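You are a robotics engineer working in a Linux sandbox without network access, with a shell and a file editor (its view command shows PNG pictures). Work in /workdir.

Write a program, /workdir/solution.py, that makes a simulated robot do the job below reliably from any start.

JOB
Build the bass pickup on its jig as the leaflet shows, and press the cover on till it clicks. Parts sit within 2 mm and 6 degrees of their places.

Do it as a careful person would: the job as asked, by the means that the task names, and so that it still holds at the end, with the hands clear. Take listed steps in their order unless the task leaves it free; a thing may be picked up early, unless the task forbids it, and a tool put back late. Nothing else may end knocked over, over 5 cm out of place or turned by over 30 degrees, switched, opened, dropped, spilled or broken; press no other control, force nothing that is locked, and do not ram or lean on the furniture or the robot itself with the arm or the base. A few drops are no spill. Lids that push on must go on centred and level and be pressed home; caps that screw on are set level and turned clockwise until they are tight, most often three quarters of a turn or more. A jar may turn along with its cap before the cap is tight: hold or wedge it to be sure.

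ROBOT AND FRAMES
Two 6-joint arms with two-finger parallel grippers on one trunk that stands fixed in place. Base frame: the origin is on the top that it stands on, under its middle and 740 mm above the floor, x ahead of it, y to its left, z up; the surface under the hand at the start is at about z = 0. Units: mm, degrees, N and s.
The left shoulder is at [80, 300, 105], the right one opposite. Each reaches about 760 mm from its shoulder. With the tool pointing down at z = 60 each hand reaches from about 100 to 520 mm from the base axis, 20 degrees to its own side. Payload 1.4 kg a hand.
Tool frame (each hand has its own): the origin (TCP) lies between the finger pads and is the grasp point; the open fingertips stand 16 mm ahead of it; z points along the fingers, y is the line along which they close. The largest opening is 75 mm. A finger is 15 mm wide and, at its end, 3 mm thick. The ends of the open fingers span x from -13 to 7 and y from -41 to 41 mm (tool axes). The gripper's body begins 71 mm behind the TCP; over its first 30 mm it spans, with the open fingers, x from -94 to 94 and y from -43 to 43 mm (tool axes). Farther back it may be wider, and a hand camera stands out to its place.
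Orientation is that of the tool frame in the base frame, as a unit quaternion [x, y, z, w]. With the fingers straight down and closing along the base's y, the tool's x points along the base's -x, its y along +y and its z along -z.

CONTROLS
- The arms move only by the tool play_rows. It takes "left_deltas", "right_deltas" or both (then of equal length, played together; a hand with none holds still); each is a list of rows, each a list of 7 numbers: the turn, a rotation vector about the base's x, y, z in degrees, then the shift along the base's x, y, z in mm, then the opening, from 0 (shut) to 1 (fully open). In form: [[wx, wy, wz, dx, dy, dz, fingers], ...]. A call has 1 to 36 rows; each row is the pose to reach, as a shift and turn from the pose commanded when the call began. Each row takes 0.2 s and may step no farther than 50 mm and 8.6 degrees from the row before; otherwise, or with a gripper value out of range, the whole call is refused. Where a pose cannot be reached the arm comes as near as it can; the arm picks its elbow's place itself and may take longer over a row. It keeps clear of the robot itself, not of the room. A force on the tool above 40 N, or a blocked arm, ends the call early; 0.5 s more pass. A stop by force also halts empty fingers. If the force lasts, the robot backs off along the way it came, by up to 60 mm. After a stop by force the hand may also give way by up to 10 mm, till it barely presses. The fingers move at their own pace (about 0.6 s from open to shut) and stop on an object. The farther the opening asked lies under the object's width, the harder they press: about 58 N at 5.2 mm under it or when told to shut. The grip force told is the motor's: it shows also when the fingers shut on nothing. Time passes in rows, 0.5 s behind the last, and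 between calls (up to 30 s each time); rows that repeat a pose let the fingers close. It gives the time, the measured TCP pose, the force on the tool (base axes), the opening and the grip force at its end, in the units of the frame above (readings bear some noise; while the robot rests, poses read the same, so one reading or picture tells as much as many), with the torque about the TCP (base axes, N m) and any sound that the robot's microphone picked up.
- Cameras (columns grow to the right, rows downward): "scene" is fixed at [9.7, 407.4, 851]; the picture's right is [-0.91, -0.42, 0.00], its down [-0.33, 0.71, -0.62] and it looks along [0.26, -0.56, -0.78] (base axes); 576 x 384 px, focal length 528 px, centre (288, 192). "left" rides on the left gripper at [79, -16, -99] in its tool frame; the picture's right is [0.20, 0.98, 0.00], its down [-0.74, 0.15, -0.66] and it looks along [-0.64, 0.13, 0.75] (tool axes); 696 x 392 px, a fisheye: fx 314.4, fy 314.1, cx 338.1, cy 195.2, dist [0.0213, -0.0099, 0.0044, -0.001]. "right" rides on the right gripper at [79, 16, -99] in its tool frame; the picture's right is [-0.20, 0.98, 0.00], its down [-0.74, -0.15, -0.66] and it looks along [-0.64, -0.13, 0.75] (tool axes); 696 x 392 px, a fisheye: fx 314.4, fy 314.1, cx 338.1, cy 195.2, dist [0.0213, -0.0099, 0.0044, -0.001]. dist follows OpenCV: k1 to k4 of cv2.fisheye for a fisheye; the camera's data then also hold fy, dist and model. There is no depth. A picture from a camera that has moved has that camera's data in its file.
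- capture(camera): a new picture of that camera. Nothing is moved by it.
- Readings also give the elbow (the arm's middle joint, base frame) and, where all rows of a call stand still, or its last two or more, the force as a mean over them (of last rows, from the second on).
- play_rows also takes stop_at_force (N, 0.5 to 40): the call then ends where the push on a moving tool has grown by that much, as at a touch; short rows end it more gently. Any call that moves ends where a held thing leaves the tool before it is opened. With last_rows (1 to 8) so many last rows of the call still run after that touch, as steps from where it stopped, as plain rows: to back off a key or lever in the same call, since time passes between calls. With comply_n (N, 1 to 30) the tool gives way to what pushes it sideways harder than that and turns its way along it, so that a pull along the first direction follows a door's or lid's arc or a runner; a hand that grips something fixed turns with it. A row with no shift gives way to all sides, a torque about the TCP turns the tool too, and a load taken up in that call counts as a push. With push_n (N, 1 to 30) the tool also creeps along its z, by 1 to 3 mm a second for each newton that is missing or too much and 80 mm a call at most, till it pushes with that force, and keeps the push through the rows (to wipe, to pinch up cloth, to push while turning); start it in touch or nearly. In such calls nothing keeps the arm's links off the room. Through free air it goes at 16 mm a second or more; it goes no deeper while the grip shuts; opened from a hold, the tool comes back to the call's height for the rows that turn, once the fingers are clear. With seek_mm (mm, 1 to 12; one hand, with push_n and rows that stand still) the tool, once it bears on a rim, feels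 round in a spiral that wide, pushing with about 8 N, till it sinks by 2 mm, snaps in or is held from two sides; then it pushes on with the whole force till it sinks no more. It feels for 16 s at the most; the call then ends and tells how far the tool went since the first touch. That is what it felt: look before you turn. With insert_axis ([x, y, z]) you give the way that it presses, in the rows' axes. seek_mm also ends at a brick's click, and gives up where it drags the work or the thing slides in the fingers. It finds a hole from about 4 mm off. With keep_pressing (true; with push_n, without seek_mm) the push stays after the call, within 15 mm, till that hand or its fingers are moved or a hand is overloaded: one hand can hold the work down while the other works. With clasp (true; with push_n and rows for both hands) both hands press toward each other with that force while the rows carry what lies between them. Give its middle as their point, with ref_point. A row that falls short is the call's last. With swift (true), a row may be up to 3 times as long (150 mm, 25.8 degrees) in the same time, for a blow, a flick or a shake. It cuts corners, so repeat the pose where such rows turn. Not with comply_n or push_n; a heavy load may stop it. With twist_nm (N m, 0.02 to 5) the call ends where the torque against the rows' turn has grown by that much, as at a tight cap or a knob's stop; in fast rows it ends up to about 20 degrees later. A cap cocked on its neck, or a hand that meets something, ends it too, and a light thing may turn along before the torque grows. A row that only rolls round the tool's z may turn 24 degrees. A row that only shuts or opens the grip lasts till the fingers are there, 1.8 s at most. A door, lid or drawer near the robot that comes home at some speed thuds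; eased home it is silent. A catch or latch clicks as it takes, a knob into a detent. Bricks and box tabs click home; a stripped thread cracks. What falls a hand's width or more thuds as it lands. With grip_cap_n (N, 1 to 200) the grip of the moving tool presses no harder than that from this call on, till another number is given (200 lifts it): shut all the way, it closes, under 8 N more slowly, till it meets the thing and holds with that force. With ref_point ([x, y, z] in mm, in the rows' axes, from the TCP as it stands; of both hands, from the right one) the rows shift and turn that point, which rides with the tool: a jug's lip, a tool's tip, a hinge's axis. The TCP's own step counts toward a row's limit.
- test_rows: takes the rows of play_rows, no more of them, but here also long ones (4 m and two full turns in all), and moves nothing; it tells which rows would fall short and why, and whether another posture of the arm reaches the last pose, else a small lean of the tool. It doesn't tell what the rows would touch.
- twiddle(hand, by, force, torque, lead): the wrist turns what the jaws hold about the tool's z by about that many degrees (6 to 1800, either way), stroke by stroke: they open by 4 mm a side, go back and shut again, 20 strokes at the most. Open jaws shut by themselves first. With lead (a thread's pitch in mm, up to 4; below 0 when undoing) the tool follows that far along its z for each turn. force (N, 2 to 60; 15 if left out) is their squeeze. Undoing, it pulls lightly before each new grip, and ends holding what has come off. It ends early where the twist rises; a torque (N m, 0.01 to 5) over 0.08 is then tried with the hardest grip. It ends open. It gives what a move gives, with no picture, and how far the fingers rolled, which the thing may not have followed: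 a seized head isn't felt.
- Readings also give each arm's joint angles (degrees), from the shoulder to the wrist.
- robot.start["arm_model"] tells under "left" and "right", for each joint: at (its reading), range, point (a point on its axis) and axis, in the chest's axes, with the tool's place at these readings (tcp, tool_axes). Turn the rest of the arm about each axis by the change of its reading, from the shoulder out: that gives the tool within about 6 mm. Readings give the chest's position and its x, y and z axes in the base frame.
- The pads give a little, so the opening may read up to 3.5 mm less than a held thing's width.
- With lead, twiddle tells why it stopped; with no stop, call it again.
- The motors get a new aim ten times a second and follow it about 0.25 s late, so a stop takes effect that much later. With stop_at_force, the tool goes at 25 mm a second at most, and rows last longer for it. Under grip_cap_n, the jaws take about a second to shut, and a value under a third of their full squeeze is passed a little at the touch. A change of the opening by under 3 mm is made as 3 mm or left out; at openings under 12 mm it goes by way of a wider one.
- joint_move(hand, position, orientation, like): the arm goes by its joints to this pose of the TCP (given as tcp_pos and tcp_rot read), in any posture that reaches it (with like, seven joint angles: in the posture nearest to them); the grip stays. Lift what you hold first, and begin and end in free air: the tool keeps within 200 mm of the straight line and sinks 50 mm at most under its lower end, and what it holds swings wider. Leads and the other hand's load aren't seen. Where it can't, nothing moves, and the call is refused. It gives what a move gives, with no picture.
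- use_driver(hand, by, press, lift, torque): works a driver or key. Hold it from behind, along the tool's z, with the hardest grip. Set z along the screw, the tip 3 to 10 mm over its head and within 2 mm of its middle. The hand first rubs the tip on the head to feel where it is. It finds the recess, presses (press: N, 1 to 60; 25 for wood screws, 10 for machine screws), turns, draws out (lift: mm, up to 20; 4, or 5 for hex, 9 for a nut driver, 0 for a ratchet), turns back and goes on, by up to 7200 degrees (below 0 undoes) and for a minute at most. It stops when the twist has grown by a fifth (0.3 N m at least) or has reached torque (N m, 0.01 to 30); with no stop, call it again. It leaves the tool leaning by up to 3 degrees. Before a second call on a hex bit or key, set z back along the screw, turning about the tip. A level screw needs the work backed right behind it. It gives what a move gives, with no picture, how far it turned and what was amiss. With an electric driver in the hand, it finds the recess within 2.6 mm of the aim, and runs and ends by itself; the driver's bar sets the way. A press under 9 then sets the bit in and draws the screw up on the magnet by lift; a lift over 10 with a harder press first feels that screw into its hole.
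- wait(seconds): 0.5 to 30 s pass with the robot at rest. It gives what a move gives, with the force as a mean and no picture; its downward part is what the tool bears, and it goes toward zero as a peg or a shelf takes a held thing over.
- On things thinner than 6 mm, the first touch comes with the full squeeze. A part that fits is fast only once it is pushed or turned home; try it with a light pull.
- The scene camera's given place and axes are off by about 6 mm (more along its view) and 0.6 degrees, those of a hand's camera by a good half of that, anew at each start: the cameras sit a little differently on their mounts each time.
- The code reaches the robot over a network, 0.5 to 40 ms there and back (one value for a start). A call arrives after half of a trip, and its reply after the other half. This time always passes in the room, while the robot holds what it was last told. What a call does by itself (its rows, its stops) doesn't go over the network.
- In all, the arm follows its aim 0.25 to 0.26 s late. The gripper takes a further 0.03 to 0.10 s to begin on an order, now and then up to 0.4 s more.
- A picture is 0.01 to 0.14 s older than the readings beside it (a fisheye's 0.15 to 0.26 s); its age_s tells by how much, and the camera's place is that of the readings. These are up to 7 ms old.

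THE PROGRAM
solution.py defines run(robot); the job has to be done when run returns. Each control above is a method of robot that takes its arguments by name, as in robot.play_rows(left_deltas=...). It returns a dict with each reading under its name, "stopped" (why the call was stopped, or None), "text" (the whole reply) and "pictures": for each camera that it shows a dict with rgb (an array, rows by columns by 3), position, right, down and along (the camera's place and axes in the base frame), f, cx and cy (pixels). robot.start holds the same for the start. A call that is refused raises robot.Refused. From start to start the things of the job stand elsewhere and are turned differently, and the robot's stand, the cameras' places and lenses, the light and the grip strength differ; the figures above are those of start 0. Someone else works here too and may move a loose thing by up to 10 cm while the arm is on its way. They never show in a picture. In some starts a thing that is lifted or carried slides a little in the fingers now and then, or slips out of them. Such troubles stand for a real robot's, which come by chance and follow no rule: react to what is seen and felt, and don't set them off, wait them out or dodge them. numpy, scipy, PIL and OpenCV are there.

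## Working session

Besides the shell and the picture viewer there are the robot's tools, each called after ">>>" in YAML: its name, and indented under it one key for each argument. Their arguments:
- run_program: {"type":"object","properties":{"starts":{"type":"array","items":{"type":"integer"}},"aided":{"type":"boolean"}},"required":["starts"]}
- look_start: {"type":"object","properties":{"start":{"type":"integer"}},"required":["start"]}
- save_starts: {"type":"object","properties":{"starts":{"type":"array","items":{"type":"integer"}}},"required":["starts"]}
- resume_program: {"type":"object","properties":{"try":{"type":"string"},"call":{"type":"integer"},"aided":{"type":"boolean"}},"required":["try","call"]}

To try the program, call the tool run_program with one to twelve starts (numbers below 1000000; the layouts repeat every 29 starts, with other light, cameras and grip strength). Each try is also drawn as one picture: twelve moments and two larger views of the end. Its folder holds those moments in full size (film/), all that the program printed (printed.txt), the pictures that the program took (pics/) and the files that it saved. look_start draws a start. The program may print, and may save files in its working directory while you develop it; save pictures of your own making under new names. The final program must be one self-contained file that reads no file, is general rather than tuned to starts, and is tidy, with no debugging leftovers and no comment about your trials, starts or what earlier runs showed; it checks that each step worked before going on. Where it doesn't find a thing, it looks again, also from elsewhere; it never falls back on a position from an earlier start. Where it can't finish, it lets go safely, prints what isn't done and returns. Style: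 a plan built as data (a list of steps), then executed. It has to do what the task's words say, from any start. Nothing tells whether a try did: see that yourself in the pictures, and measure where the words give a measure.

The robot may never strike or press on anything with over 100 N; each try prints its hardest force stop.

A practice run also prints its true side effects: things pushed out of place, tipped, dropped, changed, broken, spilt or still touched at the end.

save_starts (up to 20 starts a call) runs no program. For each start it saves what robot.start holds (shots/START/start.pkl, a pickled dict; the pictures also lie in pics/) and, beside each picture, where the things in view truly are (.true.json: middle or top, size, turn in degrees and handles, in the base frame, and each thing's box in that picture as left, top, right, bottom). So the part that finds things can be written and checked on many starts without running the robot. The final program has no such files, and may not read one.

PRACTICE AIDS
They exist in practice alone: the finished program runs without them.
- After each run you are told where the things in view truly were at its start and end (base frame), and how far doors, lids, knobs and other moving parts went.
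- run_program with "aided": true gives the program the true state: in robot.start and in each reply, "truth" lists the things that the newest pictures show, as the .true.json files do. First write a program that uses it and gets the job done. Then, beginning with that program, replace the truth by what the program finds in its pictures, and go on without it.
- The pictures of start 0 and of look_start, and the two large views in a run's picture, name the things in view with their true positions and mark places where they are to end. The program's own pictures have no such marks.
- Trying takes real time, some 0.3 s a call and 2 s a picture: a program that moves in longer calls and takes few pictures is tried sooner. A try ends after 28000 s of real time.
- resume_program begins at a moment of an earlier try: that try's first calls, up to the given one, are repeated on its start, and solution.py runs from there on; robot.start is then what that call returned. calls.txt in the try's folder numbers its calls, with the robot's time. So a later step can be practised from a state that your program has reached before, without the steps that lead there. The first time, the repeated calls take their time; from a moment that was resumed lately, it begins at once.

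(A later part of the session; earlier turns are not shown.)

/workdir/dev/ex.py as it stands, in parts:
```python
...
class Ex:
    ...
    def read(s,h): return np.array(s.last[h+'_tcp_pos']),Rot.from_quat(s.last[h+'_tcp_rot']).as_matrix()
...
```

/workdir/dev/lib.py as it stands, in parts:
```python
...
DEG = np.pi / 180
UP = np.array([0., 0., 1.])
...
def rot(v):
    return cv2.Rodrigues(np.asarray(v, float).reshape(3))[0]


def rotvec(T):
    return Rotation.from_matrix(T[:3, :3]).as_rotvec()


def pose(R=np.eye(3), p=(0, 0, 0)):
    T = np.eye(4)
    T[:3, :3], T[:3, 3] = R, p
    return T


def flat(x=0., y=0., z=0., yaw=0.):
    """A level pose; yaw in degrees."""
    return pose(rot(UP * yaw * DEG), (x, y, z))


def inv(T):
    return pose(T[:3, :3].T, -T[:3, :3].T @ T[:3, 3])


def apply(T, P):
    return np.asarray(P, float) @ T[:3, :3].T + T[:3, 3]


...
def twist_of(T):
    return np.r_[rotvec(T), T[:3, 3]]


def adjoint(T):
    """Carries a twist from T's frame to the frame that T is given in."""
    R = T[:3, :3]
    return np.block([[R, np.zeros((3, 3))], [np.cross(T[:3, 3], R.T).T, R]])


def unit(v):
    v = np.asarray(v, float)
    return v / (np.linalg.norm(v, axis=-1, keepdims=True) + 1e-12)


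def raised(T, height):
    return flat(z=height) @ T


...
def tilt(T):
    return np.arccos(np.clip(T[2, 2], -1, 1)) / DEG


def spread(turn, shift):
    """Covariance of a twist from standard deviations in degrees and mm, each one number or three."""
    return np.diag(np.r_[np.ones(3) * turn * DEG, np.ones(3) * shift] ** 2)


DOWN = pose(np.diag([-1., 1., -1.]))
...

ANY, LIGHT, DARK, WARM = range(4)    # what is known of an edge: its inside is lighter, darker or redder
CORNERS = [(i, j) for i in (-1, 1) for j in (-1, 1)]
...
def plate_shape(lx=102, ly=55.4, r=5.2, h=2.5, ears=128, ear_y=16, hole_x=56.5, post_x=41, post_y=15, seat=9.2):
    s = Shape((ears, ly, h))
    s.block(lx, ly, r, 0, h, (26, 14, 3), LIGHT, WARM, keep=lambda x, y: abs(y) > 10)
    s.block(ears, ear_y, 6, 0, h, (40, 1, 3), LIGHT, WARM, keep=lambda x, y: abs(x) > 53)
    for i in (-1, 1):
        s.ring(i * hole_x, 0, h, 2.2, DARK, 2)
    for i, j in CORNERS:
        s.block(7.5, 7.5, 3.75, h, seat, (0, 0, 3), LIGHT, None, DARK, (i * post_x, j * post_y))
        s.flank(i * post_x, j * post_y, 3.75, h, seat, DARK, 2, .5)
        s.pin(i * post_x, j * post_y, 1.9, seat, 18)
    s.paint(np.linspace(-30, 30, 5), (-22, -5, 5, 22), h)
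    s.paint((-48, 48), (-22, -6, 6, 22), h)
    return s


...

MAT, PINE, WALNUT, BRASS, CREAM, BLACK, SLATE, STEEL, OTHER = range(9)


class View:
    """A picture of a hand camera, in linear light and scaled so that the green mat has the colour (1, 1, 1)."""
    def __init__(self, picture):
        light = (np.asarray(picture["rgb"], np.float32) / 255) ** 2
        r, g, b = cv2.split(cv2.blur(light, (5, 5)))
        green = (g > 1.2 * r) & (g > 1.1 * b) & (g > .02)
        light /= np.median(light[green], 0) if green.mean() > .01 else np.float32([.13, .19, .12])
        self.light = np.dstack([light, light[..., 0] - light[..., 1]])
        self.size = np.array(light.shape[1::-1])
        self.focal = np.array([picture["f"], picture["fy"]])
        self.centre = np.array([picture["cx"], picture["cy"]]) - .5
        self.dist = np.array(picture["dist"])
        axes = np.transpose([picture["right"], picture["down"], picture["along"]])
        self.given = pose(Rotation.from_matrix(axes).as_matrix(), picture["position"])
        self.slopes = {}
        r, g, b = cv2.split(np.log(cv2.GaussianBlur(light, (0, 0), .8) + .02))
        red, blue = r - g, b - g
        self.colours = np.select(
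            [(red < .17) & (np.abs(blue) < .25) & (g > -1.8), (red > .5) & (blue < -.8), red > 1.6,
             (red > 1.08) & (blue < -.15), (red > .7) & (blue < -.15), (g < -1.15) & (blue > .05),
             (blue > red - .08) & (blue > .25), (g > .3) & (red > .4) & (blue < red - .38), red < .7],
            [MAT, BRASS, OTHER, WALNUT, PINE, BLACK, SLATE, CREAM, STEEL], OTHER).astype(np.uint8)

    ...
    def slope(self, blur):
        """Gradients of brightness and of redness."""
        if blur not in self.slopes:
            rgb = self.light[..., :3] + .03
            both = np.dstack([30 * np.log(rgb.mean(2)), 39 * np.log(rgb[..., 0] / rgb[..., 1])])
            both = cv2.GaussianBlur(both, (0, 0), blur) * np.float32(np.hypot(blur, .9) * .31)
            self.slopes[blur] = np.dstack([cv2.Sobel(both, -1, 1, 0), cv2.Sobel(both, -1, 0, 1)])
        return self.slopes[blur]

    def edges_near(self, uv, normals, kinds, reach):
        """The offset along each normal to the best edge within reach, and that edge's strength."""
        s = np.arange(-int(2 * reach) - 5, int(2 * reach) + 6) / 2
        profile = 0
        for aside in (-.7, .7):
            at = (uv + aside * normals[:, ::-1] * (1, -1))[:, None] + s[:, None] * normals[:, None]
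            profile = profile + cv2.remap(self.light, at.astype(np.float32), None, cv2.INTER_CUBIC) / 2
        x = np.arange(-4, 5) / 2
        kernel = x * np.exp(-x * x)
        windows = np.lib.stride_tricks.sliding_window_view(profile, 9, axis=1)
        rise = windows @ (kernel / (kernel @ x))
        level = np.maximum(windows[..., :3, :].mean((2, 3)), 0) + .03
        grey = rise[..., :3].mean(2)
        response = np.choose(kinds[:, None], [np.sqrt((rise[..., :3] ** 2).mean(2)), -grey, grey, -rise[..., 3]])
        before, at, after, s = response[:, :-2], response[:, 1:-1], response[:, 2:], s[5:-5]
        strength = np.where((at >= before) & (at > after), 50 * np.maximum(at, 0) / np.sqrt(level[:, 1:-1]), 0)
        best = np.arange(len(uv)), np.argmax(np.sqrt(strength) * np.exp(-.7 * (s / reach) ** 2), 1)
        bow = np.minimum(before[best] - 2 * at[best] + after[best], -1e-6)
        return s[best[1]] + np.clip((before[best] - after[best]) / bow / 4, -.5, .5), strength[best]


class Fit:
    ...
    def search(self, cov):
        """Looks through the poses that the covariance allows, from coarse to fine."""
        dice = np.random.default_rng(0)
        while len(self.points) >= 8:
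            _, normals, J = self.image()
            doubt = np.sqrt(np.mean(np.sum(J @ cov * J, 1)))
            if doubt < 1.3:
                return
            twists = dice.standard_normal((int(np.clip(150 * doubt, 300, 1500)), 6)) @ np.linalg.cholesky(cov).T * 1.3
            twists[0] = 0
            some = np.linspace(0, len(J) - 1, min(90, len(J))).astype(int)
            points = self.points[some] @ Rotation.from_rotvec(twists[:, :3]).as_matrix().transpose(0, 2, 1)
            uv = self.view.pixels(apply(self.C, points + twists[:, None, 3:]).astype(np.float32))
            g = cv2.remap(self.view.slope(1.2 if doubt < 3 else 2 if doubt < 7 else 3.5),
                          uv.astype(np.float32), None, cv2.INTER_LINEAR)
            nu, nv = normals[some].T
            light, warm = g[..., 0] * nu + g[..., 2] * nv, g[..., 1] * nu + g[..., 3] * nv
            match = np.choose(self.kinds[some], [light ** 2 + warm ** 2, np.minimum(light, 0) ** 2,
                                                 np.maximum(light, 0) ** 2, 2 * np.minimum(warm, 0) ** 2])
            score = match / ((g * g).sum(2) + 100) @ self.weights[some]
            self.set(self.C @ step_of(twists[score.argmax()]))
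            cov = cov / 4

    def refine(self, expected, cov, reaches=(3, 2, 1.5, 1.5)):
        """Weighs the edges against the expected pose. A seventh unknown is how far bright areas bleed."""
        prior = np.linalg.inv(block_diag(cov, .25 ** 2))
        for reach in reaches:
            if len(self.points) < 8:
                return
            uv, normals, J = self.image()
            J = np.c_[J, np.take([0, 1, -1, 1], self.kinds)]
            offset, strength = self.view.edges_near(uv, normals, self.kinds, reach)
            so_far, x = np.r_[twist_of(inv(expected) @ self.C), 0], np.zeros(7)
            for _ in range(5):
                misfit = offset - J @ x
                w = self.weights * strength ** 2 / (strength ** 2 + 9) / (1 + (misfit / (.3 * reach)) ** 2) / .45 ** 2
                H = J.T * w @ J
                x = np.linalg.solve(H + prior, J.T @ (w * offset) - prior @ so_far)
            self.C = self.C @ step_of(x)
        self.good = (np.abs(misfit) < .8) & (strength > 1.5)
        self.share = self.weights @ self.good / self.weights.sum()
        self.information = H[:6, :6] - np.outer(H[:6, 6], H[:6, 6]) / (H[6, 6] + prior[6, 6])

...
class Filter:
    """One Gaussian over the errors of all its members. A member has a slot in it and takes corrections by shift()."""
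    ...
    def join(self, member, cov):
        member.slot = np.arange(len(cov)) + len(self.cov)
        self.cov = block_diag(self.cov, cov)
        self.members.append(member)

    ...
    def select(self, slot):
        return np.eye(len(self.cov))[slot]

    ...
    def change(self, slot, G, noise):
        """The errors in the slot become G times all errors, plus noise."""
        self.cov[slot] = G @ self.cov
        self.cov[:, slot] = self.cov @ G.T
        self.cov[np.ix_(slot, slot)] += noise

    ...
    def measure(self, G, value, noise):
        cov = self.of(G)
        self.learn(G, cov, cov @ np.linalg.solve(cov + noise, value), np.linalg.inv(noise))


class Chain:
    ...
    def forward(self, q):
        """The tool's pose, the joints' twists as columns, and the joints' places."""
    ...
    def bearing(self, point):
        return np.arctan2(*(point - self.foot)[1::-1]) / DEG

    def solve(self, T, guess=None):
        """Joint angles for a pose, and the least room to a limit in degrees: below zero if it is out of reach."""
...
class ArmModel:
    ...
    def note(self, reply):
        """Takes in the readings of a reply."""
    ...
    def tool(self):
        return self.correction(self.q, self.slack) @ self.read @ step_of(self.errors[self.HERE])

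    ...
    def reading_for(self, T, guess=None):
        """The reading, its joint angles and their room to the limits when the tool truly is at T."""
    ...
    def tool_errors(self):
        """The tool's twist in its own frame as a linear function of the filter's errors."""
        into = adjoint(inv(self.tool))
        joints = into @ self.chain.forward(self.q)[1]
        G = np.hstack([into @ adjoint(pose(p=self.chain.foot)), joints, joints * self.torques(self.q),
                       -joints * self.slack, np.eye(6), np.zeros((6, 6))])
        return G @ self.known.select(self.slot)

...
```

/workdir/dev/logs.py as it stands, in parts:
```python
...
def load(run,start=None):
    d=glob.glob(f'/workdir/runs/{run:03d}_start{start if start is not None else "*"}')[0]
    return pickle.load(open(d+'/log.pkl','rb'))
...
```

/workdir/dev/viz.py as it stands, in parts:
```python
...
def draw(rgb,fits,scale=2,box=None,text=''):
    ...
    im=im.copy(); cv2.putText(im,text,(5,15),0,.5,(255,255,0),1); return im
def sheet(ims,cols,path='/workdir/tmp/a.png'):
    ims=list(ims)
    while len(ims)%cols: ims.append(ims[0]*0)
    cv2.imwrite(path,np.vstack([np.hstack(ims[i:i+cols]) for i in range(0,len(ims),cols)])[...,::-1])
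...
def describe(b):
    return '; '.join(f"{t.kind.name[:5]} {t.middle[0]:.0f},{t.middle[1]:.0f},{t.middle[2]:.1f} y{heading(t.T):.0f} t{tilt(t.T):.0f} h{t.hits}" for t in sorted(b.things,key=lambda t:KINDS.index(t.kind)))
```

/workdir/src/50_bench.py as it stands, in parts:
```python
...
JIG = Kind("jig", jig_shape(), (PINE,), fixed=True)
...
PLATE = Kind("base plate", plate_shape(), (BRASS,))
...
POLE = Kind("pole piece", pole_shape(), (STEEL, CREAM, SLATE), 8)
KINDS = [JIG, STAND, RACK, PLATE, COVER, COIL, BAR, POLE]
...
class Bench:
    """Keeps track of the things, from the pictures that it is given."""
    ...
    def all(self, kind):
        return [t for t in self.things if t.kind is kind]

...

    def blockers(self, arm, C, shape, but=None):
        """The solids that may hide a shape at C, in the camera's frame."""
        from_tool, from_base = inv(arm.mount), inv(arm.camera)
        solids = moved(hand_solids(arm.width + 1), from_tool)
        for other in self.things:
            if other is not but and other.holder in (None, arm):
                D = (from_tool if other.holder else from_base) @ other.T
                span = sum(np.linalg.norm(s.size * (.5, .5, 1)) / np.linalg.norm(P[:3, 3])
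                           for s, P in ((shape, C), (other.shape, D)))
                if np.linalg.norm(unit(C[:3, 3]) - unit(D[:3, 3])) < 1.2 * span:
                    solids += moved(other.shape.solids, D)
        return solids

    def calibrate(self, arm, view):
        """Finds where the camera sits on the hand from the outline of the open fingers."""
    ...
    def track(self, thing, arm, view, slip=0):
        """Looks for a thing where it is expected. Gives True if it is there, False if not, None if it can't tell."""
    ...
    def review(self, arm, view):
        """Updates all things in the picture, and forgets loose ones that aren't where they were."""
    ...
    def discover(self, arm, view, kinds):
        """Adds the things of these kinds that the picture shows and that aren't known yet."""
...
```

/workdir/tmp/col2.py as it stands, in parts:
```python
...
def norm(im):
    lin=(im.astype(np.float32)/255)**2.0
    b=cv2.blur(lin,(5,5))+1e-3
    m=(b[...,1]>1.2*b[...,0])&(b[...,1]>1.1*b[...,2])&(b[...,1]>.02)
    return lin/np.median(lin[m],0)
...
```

```bash
cd /workdir/src
cat > 60_hand.py <<'E'


# ---------------------------------------------------------------- moving an arm

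OPEN = 75.
TIP = 16 * UP    # of the fingers, in the tool frame


def between(A, B, share):
    return pose(A[:3, :3] @ rot(share * rotvec(inv(A) @ B)), A[:3, 3] + share * (B[:3, 3] - A[:3, 3]))


def turned(T, turn, about):
    """T turned by a rotation vector of the base frame about a point."""
    return pose(rot(turn), about) @ pose(p=-np.asarray(about)) @ T


class Hand(ArmModel):
    """Moves an arm to true poses. Its aim is the pose last commanded, which the soft joints only come near."""

    def __init__(self, robot, side, known, hands):
        super().__init__(robot.start, side, known)
        self.robot, self.hands = robot, hands
        self.aim, self.opening, self.calibrations = self.read, OPEN, 0

    def play(self, aims, **options):
        """Plays a row for each aim. Gives False if the robot stopped early."""
        while aims:
            turns = [rotvec(T @ inv(self.aim)) / DEG for T in aims[:36]]
            rows = [np.r_[turn, T[:3, 3] - self.aim[:3, 3], self.opening / OPEN].tolist()
                    for turn, T in zip(itertools.takewhile(lambda t: np.linalg.norm(t) < 150, turns), aims)]
            self.reply = self.robot.play_rows(**{self.side + "_deltas": rows}, **options)
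            for hand in self.hands:
                hand.note(self.reply)
            self.aim, aims = aims[len(rows) - 1], aims[len(rows):]
            if self.reply["stopped"] or "push_n" in options:
                self.aim = self.read
                return not self.reply["stopped"]
        return True

    def follow(self, aims, pace=30, **options):
        """Goes through the aims in straight lines, at most pace mm a row."""
        rows = [self.aim]
        for T in aims:
            start, twist = rows[-1], twist_of(inv(rows[-1]) @ T)
            n = int(max(np.linalg.norm(twist[3:]) / pace, np.linalg.norm(twist[:3]) / DEG / 8)) + 1
            rows += [between(start, T, (i + 1) / n) for i in range(n)]
        return self.play(rows[1:] + rows[-1:], **options)

    def go(self, *poses, **options):
        return self.follow([self.reading_for(T)[0] for T in poses], **options)

    def grip(self, opening, **options):
        self.opening = opening
        self.play([self.aim] * 3, **options)

    def nudge(self, goal, gain=1.):
        """The aim, shifted and turned by what the reading lacks to the goal."""
        return pose(rot(gain * rotvec(goal @ inv(self.read))) @ self.aim[:3, :3],
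                    self.aim[:3, 3] + gain * (goal - self.read)[:3, 3])

    def miss(self, T, span=50):
        """How far the fingertips, or points within span of them, are from where they would be at T."""
        error = twist_of(pose(p=-TIP) @ inv(T) @ self.tool @ pose(p=TIP))
        return np.linalg.norm(error * (span, span, span, 1, 1, 1))

    def settle(self, T, tolerance=1., tries=6):
        for _ in range(tries):
            if self.miss(T) < tolerance:
                return True
            self.follow([self.nudge(self.reading_for(T, self.q)[0], .8)])
        return self.miss(T) < tolerance

    def reaches(self, T):
        return self.reading_for(T)[2] > 1.5

    def within_reach(self, T):
        """T, with the fingers leaning outward as far as the wrist needs to get there."""
        axis = rot(UP * self.chain.bearing(T[:3, 3]) * DEG) @ (0, -1, 0)
        leaning = (turned(T, axis * lean * DEG, apply(T, TIP)) for lean in range(0, 45, 4))
        return next((L for L in leaning if self.reaches(L)), T)

    def route(self, A, B):
        """Poses on a line from A to B that bends round the arm's foot, with the wrist turning the way it can."""
        def wrist(T):
            return rotvec(flat(yaw=-self.chain.bearing(T[:3, 3])) @ T @ DOWN)
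        foot = self.chain.foot[:2]
        radii = [np.linalg.norm(T[:2, 3] - foot) for T in (A, B)]
        bearings = [self.chain.bearing(T[:3, 3]) for T in (A, B)]
        n = int(max(np.linalg.norm((B - A)[:3, 3]) / 28, abs(bearings[1] - bearings[0]) / 7)) + 2
        poses = []
        for share in np.arange(1, n) / n:
            p = A[:3, 3] + share * (B - A)[:3, 3]
            p[:2] = foot + unit(p[:2] - foot) * max(np.linalg.norm(p[:2] - foot), min(*radii, 200))
            R = rot(UP * self.chain.bearing(p) * DEG) @ rot(wrist(A) + share * (wrist(B) - wrist(A))) @ DOWN[:3, :3]
            poses.append(self.within_reach(pose(R, p)))
        return poses + [B]

    def travel(self, T, height):
        """Up to the height, if the tool is lower, across and down to T."""
        A, B = (self.within_reach(raised(P, max(height - P[2, 3], 0))) for P in (self.tool, T))
        return self.go(A, *self.route(A, B), T, pace=32)
E
python3 - <<'E'
p='/workdir/src/50_bench.py'; s=open(p).read()
s=s.replace('''    def blockers(self,''','''    def attach(self, thing, arm):
        """The fingers have shut on the thing, which centres it between the pads and turns it square to them."""
        thing.T, thing.holder = inv(arm.tool) @ thing.T, arm
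        into = adjoint(inv(thing.T))
        self.known.change(thing.slot, self.known.select(thing.slot) - into @ arm.tool_errors(),
                          into @ spread((6, .5, 6), (.25, 4, .25)) @ into.T)
        for _ in range(2):
            across, middle = thing.T[1, :3], UP * thing.shape.size[2] / 2
            axes = np.eye(3)[[2] if thing.kind is POLE else [0, 2]]
            rows = np.vstack([np.r_[np.cross(middle, across), across], np.c_[np.cross(axes, across), 0 * axes]])
            self.known.measure(rows @ self.known.select(thing.slot), -np.r_[thing.middle[1], axes @ across],
                               np.diag([.5] + [1 * DEG] * len(axes)) ** 2)

    def detach(self, thing, noise):
        arm = thing.holder
        self.known.change(thing.slot, self.known.select(thing.slot) + adjoint(inv(thing.T)) @ arm.tool_errors(), noise)
        thing.T, thing.holder = arm.tool @ thing.T, None

    def tie(self, thing, base, place, noise):
        """The thing sits at a place on another."""
        self.known.change(thing.slot, adjoint(inv(place)) @ self.known.select(base.slot), noise)
        thing.T = base.T @ place

    def blockers(self,''')
open(p,'w').write(s)
E
cd /workdir; cat src/[0-9]*.py > dev/lib.py
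cat > dev/xp.py <<'E'
# experiment helpers
import sys,pickle,os,time
from viz import *
class Rec:
    def __init__(s,r): s.r=r; s.start=r.start; s.Refused=r.Refused; s.log=[]
    def __getattr__(s,n):
        def f(**kw):
            r=getattr(s.r,n)(**kw); s.log.append((n,kw,{k:v for k,v in r.items() if k!='pictures'})); return r
        return f
class X:
    def __init__(s,robot,load=None):
        s.robot=Rec(robot); s.n=0
        if load:
            s.K,s.B,s.H,s.extra=pickle.load(open(load,'rb'))
            for t in s.B.things: t.kind=next(k for k in KINDS if k.name==t.kind.name); t.shape=t.kind.shape
            for h in s.H: h.robot=s.robot
        else:
            s.K=Filter(); s.B=Bench(s.K); s.H=[]; s.extra={}
            for side in('left','right'): s.H.append(Hand(s.robot,side,s.K,s.H))
    def save(s,name):
        for h in s.H: h.robot=None
        for t in s.B.things: t.fit=None
        pickle.dump((s.K,s.B,s.H,s.extra),open(name+'.pkl','wb')); print('SAVED',name,'at call',len(s.robot.log))
        for h in s.H: h.robot=s.robot
    def look(s,h,kinds=(),tag=''):
        r=s.robot.capture(camera=h.side); p=r['pictures'][h.side]; v=View(p); h.mounts.append(inv(h.read)@v.given); s.truth=r.get('truth')
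        held=[t for t in s.B.things if t.holder is h]
        if h.calibrations<2 and h.width>70: h.calibrations+=s.B.calibrate(h,v)
        for t in held:
            into=adjoint(inv(t.T)); t.seen=s.B.track(t,h,v,into@spread((.1,.3,.1),(.15,.05,.15))@into.T)
        s.B.review(h,v); s.B.discover(h,v,kinds)
        fits=[t for t in s.B.things if t.fit is not None and t.fit.view is v]
        cv2.imwrite(f'v{len(s.robot.log):03d}.png',draw(p['rgb'],[t.fit for t in fits],2,text=f'{len(s.robot.log)} {tag}')[...,::-1])
        return v
    def true(s,name): return [(t['centre'],t['yaw'],t['tilt'],t['foot_top_z']) for t in s.truth or [] if name in t['name']]
def tool_at(T,tip,yaw=0,pitch=0,x=0):
    return T@flat(x,0,tip+7*abs(np.sin(pitch*DEG)),yaw)@pose(rot((0,pitch*DEG,0)))@DOWN@pose(p=-TIP)
def err(A,B):
    t=twist_of(inv(A)@B); return np.r_[t[3:],t[:3]/DEG]
E
cat > solution.py <<'E'
import sys; sys.path.insert(0,'/workdir/dev')
from xp import *
def run(robot):
    x=X(robot); B=x.B; h=x.H[0]
    def view(r,az):
        return h.within_reach(flat(*h.chain.foot[:2],0,az)@flat(r,0,125)@DOWN)
    x.look(h,KINDS[:7])
    for r,az in ((300,-15),(300,-40),(330,-60),(200,-55)):
        h.travel(view(r,az),110); x.look(h,KINDS[:7])
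    print(describe(B))
    plate=B.all(PLATE)[0]; jig=B.all(JIG)[0]
    yaw=min((0,180),key=lambda a:-h.reading_for(tool_at(plate.T,0,a))[2])
    h.travel(raised(tool_at(plate.T,0,yaw),45),90); x.look(h); print('plate',plate.middle,tilt(plate.T))
    h.go(raised(tool_at(plate.T,0,yaw),10)); h.settle(raised(tool_at(plate.T,0,yaw),10)); x.look(h); print('plate',plate.middle,tilt(plate.T))
    h.opening=66; G=tool_at(plate.T,0,yaw)
    h.go(raised(G,3),pace=4); print(h.settle(raised(G,3),.8),err(G,h.tool))
    for i in range(3):
        h.follow([raised(h.aim,-2.5)]); print('down',err(G,h.tool),h.force)
    x.look(h,tag='tips down')
    h.grip(0); print('width',h.width,h.reply['text'][-200:]); B.attach(plate,h); print('in hand',err(inv(tool_at(np.eye(4),0,yaw)),plate.T))
    h.go(raised(G,15),pace=5); x.look(h,tag='lifted'); print('in hand',plate.seen,plate.fit.share,err(inv(tool_at(np.eye(4),0,yaw)),plate.T),h.width,x.true('plate'))
    flip=min((0,180),key=lambda a:-h.reading_for(jig.T@flat(0,0,19.6,a)@inv(plate.T))[2]); x.extra['flip']=flip
    goal=lambda z: jig.T@flat(0,0,19.6+z,flip)@inv(plate.T)
    h.travel(goal(18),70); x.look(h,tag='over'); h.go(goal(11)); h.settle(goal(11)); x.look(h,tag='hover'); print('hover',jig.fit.share,plate.fit.share,err(goal(11),h.tool),x.true('plate'))
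    x.save('hover')
    rng=np.random.default_rng(0); base=h.reading_for(goal(16))[0]
    def e(T): return err(T@pose(p=TIP),h.read@pose(p=TIP))
    def joint(T,dq):
        q=h.chain.solve(T,h.q)[0]; return h.chain.forward(q+dq*DEG)[0]
    res={}
    sg=np.array([1,1,-1,-1,1,1.])
    methods={'plain':lambda A:[A,A],
      'dither':lambda A:[joint(A,sg*(-1)**i*.7*(1-i/10)) for i in range(10)]+[A,A],
      'jump1':lambda A:[joint(A,-sg*1.)]*3+[A,A],
      'jump1.6':lambda A:[joint(A,-sg*1.6)]*3+[A,A],
      'ease':lambda A:[joint(A,-sg*a) for a in(1.6,1.6,1.6,.8,.3,.1,0,0)]}
    for name,m in methods.items():
        for trial in range(2):
            T=pose(p=rng.uniform(-2,2,3))@base; h.follow([raised(T,10),T]); out=[]
            for i in range(8):
                h.play(m(h.nudge(T,.8 if i<3 else .5))); out.append(e(T))
            out=np.array(out); print(name,'xy',np.linalg.norm(out[:,:2],axis=1),'z',out[3:,2].std().round(2),'rot',np.sqrt((out[3:,3:]**2).mean(0)))
    pickle.dump(x.robot.log,open('log.pkl','wb'))
E
```

```text
(no output)
```

>>> run_program:
  starts: [3]
  aided: true

```text
start 3: the program ran to its end; ended at 190 s after 124 calls; force stops 0; side effects: pu base is still touched; picture: runs/008_start3/film.png
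truly, at the start (base frame, mm): brass base plate middle [215.0, 24.0, 9.0], turned 99.0 degrees; alnico bar middle [358.0, 235.0, 18.0], turned -90.0 degrees; wound coil middle [164.0, -171.0, 6.0], turned 55.0 degrees; wound coil middle [382.0, -147.0, 6.0], turned 113.0 degrees; pole piece middle [428.0, -49.0, 11.0], turned -61.0 degrees; pole piece middle [469.0, -196.0, 11.0], turned -49.0 degrees; pole piece middle [230.0, 141.0, 11.0], turned 121.0 degrees; pole piece middle [360.0, 155.0, 11.0], turned 42.0 degrees; pole piece middle [514.0, -95.0, 11.0], turned 54.0 degrees; pole piece middle [401.0, 22.0, 11.0], turned -26.0 degrees; pole piece middle [107.0, -17.0, 11.0], turned 74.0 degrees; pole piece middle [440.0, -109.0, 11.0], turned -63.0 degrees; pickup cover middle [459.0, 111.0, 11.0], turned 70.0 degrees; knurled post nut middle [398.0, -285.0, 5.0], turned 90.0 degrees; knurled post nut middle [458.0, -285.0, 5.0], turned 90.0 degrees; bridge bar middle [438.0, -345.0, 5.0], turned -90.0 degrees
truly, at the end (base frame, mm): brass base plate middle [331.0, 52.0, 44.0], turned 90.0 degrees; alnico bar middle [358.0, 235.0, 18.0], turned -90.0 degrees; wound coil middle [164.0, -171.0, 6.0], turned 55.0 degrees; wound coil middle [382.0, -147.0, 6.0], turned 113.0 degrees; pole piece middle [428.0, -49.0, 11.0], turned -61.0 degrees; pole piece middle [469.0, -196.0, 11.0], turned -49.0 degrees; pole piece middle [230.0, 141.0, 11.0], turned 121.0 degrees; pole piece middle [360.0, 155.0, 11.0], turned 42.0 degrees; pole piece middle [514.0, -95.0, 11.0], turned 54.0 degrees; pole piece middle [401.0, 22.0, 11.0], turned -26.0 degrees; pole piece middle [107.0, -17.0, 11.0], turned 74.0 degrees; pole piece middle [440.0, -109.0, 11.0], turned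 -63.0 degrees; pickup cover middle [459.0, 111.0, 11.0], turned 70.0 degrees; knurled post nut middle [398.0, -285.0, 5.0], turned 90.0 degrees; knurled post nut middle [458.0, -285.0, 5.0], turned 90.0 degrees; bridge bar middle [438.0, -345.0, 5.0], turned -90.0 degrees
jig 339,53,9.7 y91 t0 h4; stand 318,239,2.5 y1 t0 h4; rack 297,-138,8.0 y91 t0 h3; base  226,25,1.9 y100 t0 h3; cover 469,117,11.1 y71 t0 h5; coil 396,-144,6.0 y114 t0 h3; coil 178,-172,6.1 y56 t0 h2; bar 365,240,18.3 y91 t2 h5; bar -72,-167,11.3 y56 t1 h1
plate [226.3   25.49   1.86] 0.026201466362786356
plate [226.79  25.59   1.83] 0.02000690727759759
True [ 0.07  0.14 -2.62 -0.02 -0.12 -0.12]
down [-0.31  0.23 -0.02  0.04 -0.07 -0.08] [ 0.2 -0.7  0.6]
down [-0.45  0.31  0.2   0.04 -0.07 -0.06] [ 1.5 -2.6  3.9]
down [-0.47  0.32  0.4  -0.02 -0.25 -0.06] [ 2.  -3.   3.9]
width 54.4 ]
right_elbow: [198.0, -299.0, 340.9]
left joints allow a turn about the tool's z of: [100.0, -140.0]
chest position: [0.1, -0.0, 105.0]
chest axes: [[1.0, 0.0, 0.0], [0.0, 1.0, 0.0], [0.0, 0.0, 1.0]]
in hand [ 0.22  0.   -0.02 -0.   -0.09 -0.  ]
in hand True 0.8054607508532423 [ 0.4  -0.34  0.18  0.01 -0.01 -0.09] 54.4 [([215.0, 24.0, 18.0], 99.0, 0, [8.0, 27.0])]
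hover 0.9711538461538461 0.6164383561643836 [-0.61  0.31  1.09  0.09 -0.11  0.07] [([328.0, 49.0, 37.0], 90.0, 0, [28.0, 47.0])]
SAVED hover at call 34
plain xy [0.42 0.43 0.39 0.26 0.26 0.37 0.15 0.25] z 0.29 rot [0.05 0.11 0.24]
plain xy [0.14 0.2  1.18 0.66 0.66 0.49 0.59 0.57] z 0.42 rot [0.19 0.28 0.11]
dither xy [0.92 1.19 1.27 0.17 0.34 0.32 1.48 0.22] z 0.29 rot [0.14 0.08 0.16]
dither xy [0.12 0.86 0.44 0.96 0.67 0.42 0.97 1.06] z 0.83 rot [0.06 0.11 0.08]
jump1 xy [3.13 0.23 1.03 0.93 0.45 0.4  0.37 0.72] z 0.59 rot [0.19 0.13 0.19]
jump1 xy [0.86 0.66 1.07 2.34 0.93 0.83 0.88 0.99] z 1.04 rot [0.17 0.19 0.12]
jump1.6 xy [1.81 1.12 0.44 0.49 0.61 0.36 1.3  0.94] z 0.67 rot [0.11 0.08 0.08]
jump1.6 xy [2.35 0.48 0.89 0.29 0.49 0.94 0.42 0.44] z 0.16 rot [0.13 0.14 0.17]
ease xy [1.91 1.24 1.07 0.27 1.16 1.72 0.81 0.36] z 0.25 rot [0.1  0.14 0.05]
ease xy [2.59 0.34 0.4  0.8  0.85 0.2  0.05 0.19] z 0.42 rot [0.08 0.09 0.12]
```

```bash
cd /workdir; ls runs/008_start3/v*.png | xargs -n1 basename | tr '\n' ' '; cat > dev/sh.py <<'E'
import sys,cv2,glob,numpy as np
# sh.py run[_start] cols scale box|- n n n   (drawn views v###.png, box in units of the 696x392 picture)
run=sys.argv[1].split('_'); d=glob.glob(f'/workdir/runs/{int(run[0]):03d}_start{run[1] if len(run)>1 else "*"}')[0]
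cols,sc=int(sys.argv[2]),float(sys.argv[3]); box=None if sys.argv[4]=='-' else list(map(int,sys.argv[4].split(',')))
ims=[]
for n in sys.argv[5:]:
    if n[0]=='r': im=cv2.imread(glob.glob(f'{d}/pics/{int(n[1:]):03d}_*.png')[0]); im=cv2.resize(im[::-1,::-1] if im.shape[1]==696 else im,(1392,784),interpolation=cv2.INTER_CUBIC)
    else: im=cv2.imread(f'{d}/v{int(n):03d}.png')
    if box: x,y,w,h=[2*b for b in box]; im=im[y:y+h,x:x+w]
    im=cv2.resize(im,None,fx=sc/2,fy=sc/2,interpolation=cv2.INTER_AREA if sc<2 else cv2.INTER_CUBIC); cv2.putText(im,n,(im.shape[1]-45,15),0,.5,(0,255,255),1); ims.append(im)
while len(ims)%cols: ims.append(ims[0]*0)
cv2.imwrite('/workdir/tmp/a.png',np.vstack([np.hstack(ims[i:i+cols]) for i in range(0,len(ims),cols)]))
E
python3 dev/sh.py 8 2 2 130,110,440,282 $(ls runs/008_start3/v*.png | tail -4 | sed 's/.*v0*\([0-9]*\).png/\1/' | sed -n '1p;4p')
```

```text
v001.png v003.png v005.png v007.png v009.png v011.png v019.png v026.png v029.png v031.png v034.png 
```

View /workdir/tmp/a.png

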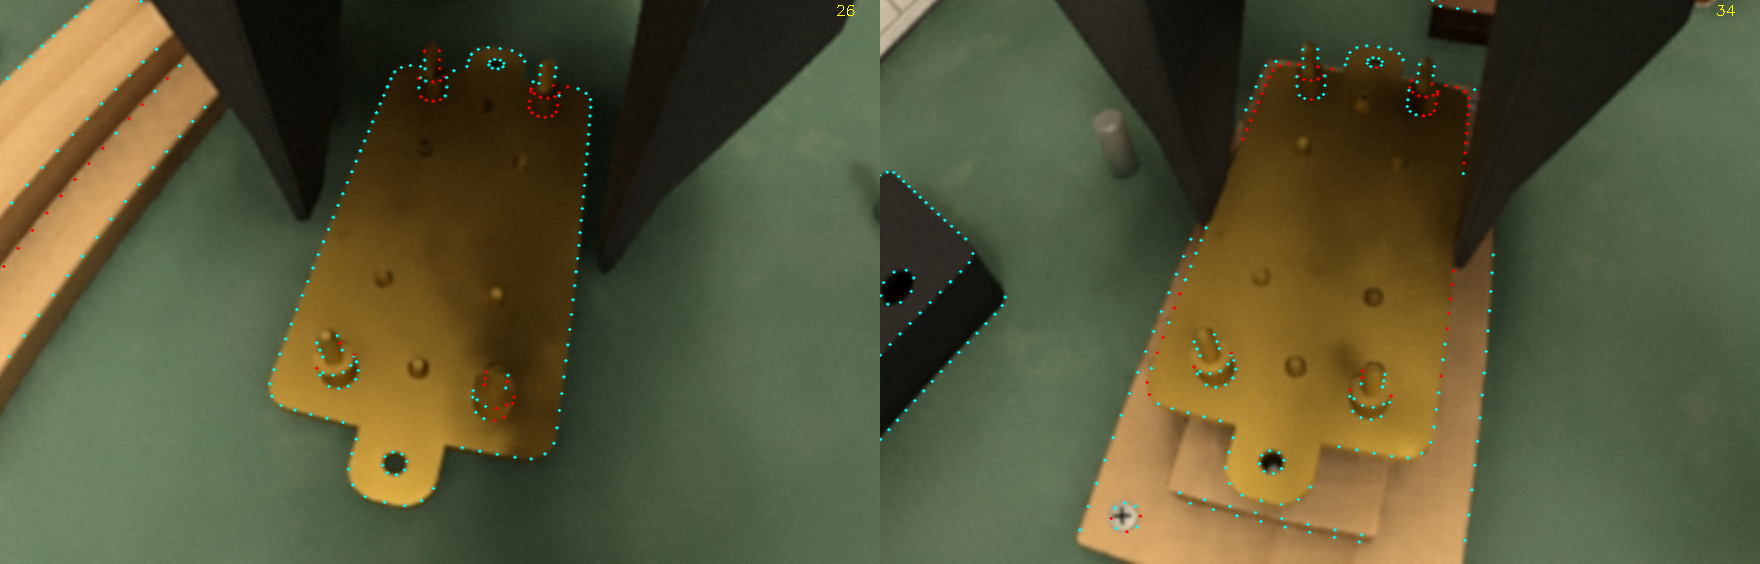

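```bash
cd /workdir; python3 - <<'E'
import re
def sub(p,a,b,n=1):
    s=open(p).read(); assert a in s,(p,a); open(p,'w').write(s.replace(a,b))
sub('src/20_shapes.py',"ANY, LIGHT, DARK, WARM = range(4)    # what is known of an edge: its inside is lighter, darker or redder","ANY, LIGHT, DARK, WARM, YELLOW = range(5)    # what is known of an edge: its inside is lighter, darker, redder, yellower")
sub('src/20_shapes.py',"(26, 14, 3), LIGHT, WARM,","(26, 14, 3), LIGHT, YELLOW,")
sub('src/20_shapes.py',"(40, 1, 3), LIGHT, WARM,","(40, 1, 3), LIGHT, YELLOW,")
sub('src/30_pictures.py',"self.light = np.dstack([light, light[..., 0] - light[..., 1]])","self.light = light")
sub('src/30_pictures.py',"rgb = self.light[..., :3] + .03","rgb = self.light + .03")
sub('src/30_pictures.py',"windows[..., :3, :].mean((2, 3))","windows.mean((2, 3))")
sub('src/30_pictures.py',"""        grey = rise[..., :3].mean(2)
        response = np.choose(kinds[:, None], [np.sqrt((rise[..., :3] ** 2).mean(2)), -grey, grey, -rise[..., 3]])
""","""        response = np.where(kinds[:, None] == ANY, np.sqrt((rise ** 2).mean(2)), -np.sum(rise * CUES[kinds, None], 2))
""")
sub('src/30_pictures.py',"STEEL, OTHER = range(9)\n","STEEL, OTHER = range(9)\nCUES = np.array([(0, 0, 0), (.33, .33, .33), (-.33, -.33, -.33), (1, -1, 0), (0, .68, -1)])    # for each kind of edge\n")
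sub('src/30_pictures.py',"np.choose(self.kinds[some], [light ** 2 + warm ** 2, np.minimum(light, 0) ** 2,\n                                                 np.maximum(light, 0) ** 2, 2 * np.minimum(warm, 0) ** 2])","np.choose(self.kinds[some] % YELLOW, [light ** 2 + warm ** 2, np.minimum(light, 0) ** 2,\n                                                          np.maximum(light, 0) ** 2, 2 * np.minimum(warm, 0) ** 2])")
sub('src/30_pictures.py',"np.take([0, 1, -1, 1], self.kinds)","np.take([0, 1, -1, 1, 0], self.kinds)")
E
cat > dev/sub.py <<'E'
def sub(p,a,b):
    p=p if '/' in p else __import__('glob').glob('/workdir/src/'+p+'*.py')[0]
    s=open(p).read(); assert s.count(a)==1,(p,s.count(a),a); open(p,'w').write(s.replace(a,b))
E
cat src/[0-9]*.py > dev/lib.py
cat > solution.py <<'E'
import sys; sys.path.insert(0,'/workdir/dev')
from xp import *
def run(robot):
    x=X(robot,'/workdir/runs/008_start3/hover.pkl'); B=x.B; h=x.H[0]
    plate=B.all(PLATE)[0]; jig=B.all(JIG)[0]
    place=lambda: jig.T@flat(0,0,19.6,x.extra['flip'])
    goal=lambda z,dx=0,dy=0: place()@flat(dx,dy,z)@inv(plate.T)
    now=lambda: err(place(),h.tool@plate.T)
    for dx,dy in ((0,0),(.7,0),(-.7,0),(0,.7),(0,-.7),(1.4,0),(-1.4,0),(0,1.4),(0,-1.4),(2.2,0),(0,2.2)):
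        h.go(goal(10,dx,dy),pace=4); h.settle(goal(8.5,dx,dy),.6); x.look(h); h.settle(goal(8,dx,dy),.45,10)
        print('OFF',dx,dy,now(),round(plate.fit.share,2),plate.T[:3,3])
        out=[]
        for i in range(6):
            h.follow([raised(h.aim,-2.5)],pace=1.3); out.append(now()[:3])
        print('   ',' '.join('%.1f,%.1f,%.1f '%tuple(o) for o in out),h.force)
E
```

```text
(no output)
```

>>> resume_program:
  try: "runs/008_start3"
  call: 34
  aided: true

```text
start 3: the program ran to its end; ended at 235 s after 205 calls; force stops 0; side effects: pu base is still touched; picture: runs/009_start3/film.png
truly, at the start (base frame, mm): brass base plate middle [215.0, 24.0, 9.0], turned 99.0 degrees; alnico bar middle [358.0, 235.0, 18.0], turned -90.0 degrees; wound coil middle [164.0, -171.0, 6.0], turned 55.0 degrees; wound coil middle [382.0, -147.0, 6.0], turned 113.0 degrees; pole piece middle [428.0, -49.0, 11.0], turned -61.0 degrees; pole piece middle [469.0, -196.0, 11.0], turned -49.0 degrees; pole piece middle [230.0, 141.0, 11.0], turned 121.0 degrees; pole piece middle [360.0, 155.0, 11.0], turned 42.0 degrees; pole piece middle [514.0, -95.0, 11.0], turned 54.0 degrees; pole piece middle [401.0, 22.0, 11.0], turned -26.0 degrees; pole piece middle [107.0, -17.0, 11.0], turned 74.0 degrees; pole piece middle [440.0, -109.0, 11.0], turned -63.0 degrees; pickup cover middle [459.0, 111.0, 11.0], turned 70.0 degrees; knurled post nut middle [398.0, -285.0, 5.0], turned 90.0 degrees; knurled post nut middle [458.0, -285.0, 5.0], turned 90.0 degrees; bridge bar middle [438.0, -345.0, 5.0], turned -90.0 degrees
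truly, at the end (base frame, mm): brass base plate middle [328.0, 50.0, 29.0], turned 90.0 degrees; alnico bar middle [358.0, 235.0, 18.0], turned -90.0 degrees; wound coil middle [164.0, -171.0, 6.0], turned 55.0 degrees; wound coil middle [382.0, -147.0, 6.0], turned 113.0 degrees; pole piece middle [428.0, -49.0, 11.0], turned -61.0 degrees; pole piece middle [469.0, -196.0, 11.0], turned -49.0 degrees; pole piece middle [230.0, 141.0, 11.0], turned 121.0 degrees; pole piece middle [360.0, 155.0, 11.0], turned 42.0 degrees; pole piece middle [514.0, -95.0, 11.0], turned 54.0 degrees; pole piece middle [401.0, 22.0, 11.0], turned -26.0 degrees; pole piece middle [107.0, -17.0, 11.0], turned 74.0 degrees; pole piece middle [440.0, -109.0, 11.0], turned -63.0 degrees; pickup cover middle [459.0, 111.0, 11.0], turned 70.0 degrees; knurled post nut middle [398.0, -285.0, 5.0], turned 90.0 degrees; knurled post nut middle [458.0, -285.0, 5.0], turned 90.0 degrees; bridge bar middle [438.0, -345.0, 5.0], turned -90.0 degrees
OFF 0 0 [-0.16  0.09  7.69  0.12 -0.06 -0.04] 0.75 [ 0.4   0.4  15.66]
    -0.2,-0.0,5.7  0.2,0.3,3.3  0.1,0.1,2.0  0.0,0.0,2.0  -0.0,-0.0,1.5  0.0,-0.0,1.6  [ 0.9 -1.1  4.4]
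OFF 0.7 0 [ 0.3  -0.04  7.82  0.13  0.05  0.04] 0.7 [ 0.39  0.41 15.63]
    0.3,-0.1,6.8  0.4,-0.5,5.0  0.0,-0.6,1.8  0.2,-0.7,1.6  0.2,-0.8,1.5  0.2,-0.8,1.2  [-2.6  1.7  5.1]
OFF -0.7 0 [-0.72 -0.52  8.43 -0.06  0.08  0.02] 0.73 [ 0.39  0.4  15.55]
    0.5,0.6,6.7  -0.0,0.5,5.0  -0.0,0.1,3.1  0.1,0.2,1.8  0.1,0.2,1.7  0.1,0.2,1.6  [ 2.8 -2.7  4.6]
OFF 0 0.7 [ 0.01  0.52  8.23 -0.07  0.04  0.02] 0.76 [ 0.42  0.42 15.56]
    0.0,0.6,6.9  -0.3,0.1,4.7  -0.2,0.2,3.3  -0.3,0.0,2.3  -0.4,-0.0,2.3  -0.3,-0.1,1.9  [ 2.2 -2.   3.5]
OFF 0 -0.7 [ 0.08 -1.03  8.08  0.08  0.08 -0.17] 0.77 [ 0.43  0.42 15.56]
    -0.1,-1.1,7.9  0.4,-0.7,6.8  0.5,-0.6,5.3  0.3,-0.8,3.2  0.4,-0.7,1.8  0.4,-0.7,1.7  [ 1.3 -2.2  2.9]
OFF 1.4 0 [ 1.32 -0.19  8.09 -0.17  0.08  0.01] 0.69 [ 0.44  0.43 15.57]
    1.2,-0.4,7.7  1.0,-0.5,7.4  0.7,-0.6,4.1  0.4,-0.9,2.9  0.6,-1.0,1.9  0.6,-1.1,1.6  [ 1.4 -3.   4.6]
OFF -1.4 0 [-1.65  0.3   7.77  0.2  -0.19 -0.44] 0.72 [ 0.44  0.42 15.55]
    -1.4,0.1,7.5  -0.6,0.3,6.5  -0.4,0.2,6.3  -0.1,0.2,1.6  -0.0,0.0,1.5  -0.0,0.0,1.4  [ 1.8 -1.8  4.3]
OFF 0 1.4 [-0.4   1.28  8.12  0.04  0.05 -0.02] 0.78 [ 0.47  0.43 15.46]
    -0.2,0.7,7.0  -0.4,0.3,4.6  -0.3,0.2,2.0  -0.4,0.1,1.7  -0.3,0.1,1.7  -0.2,0.2,1.6  [ 2.1 -2.1  5.9]
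OFF 0 -1.4 [-0.11 -1.37  8.29 -0.1  -0.    0.01] 0.77 [ 0.45  0.43 15.4 ]
    -0.0,-1.4,8.1  0.8,-0.6,6.8  0.7,-0.7,4.5  0.8,-0.7,1.8  0.8,-0.7,1.7  0.8,-0.7,1.6  [ 1.7 -2.8  2.7]
OFF 2.2 0 [ 2.39 -0.66  8.8  -0.19  0.04 -0.04] 0.71 [ 0.48  0.43 15.41]
    2.3,-0.7,8.7  2.3,-0.7,8.6  2.3,-0.7,8.5  2.3,-0.7,8.6  2.3,-0.7,8.5  2.4,-0.9,8.3  [ 3.9 -4.3 10.4]
OFF 0 2.2 [ 1.1   1.49  7.93  0.02  0.11 -0.02] 0.73 [ 0.5   0.43 15.35]
    1.0,1.4,7.8  1.0,1.4,7.7  0.5,1.0,6.9  0.8,0.7,2.4  0.6,0.6,1.7  0.6,0.6,1.6  [ 3.1 -2.   4.1]
```

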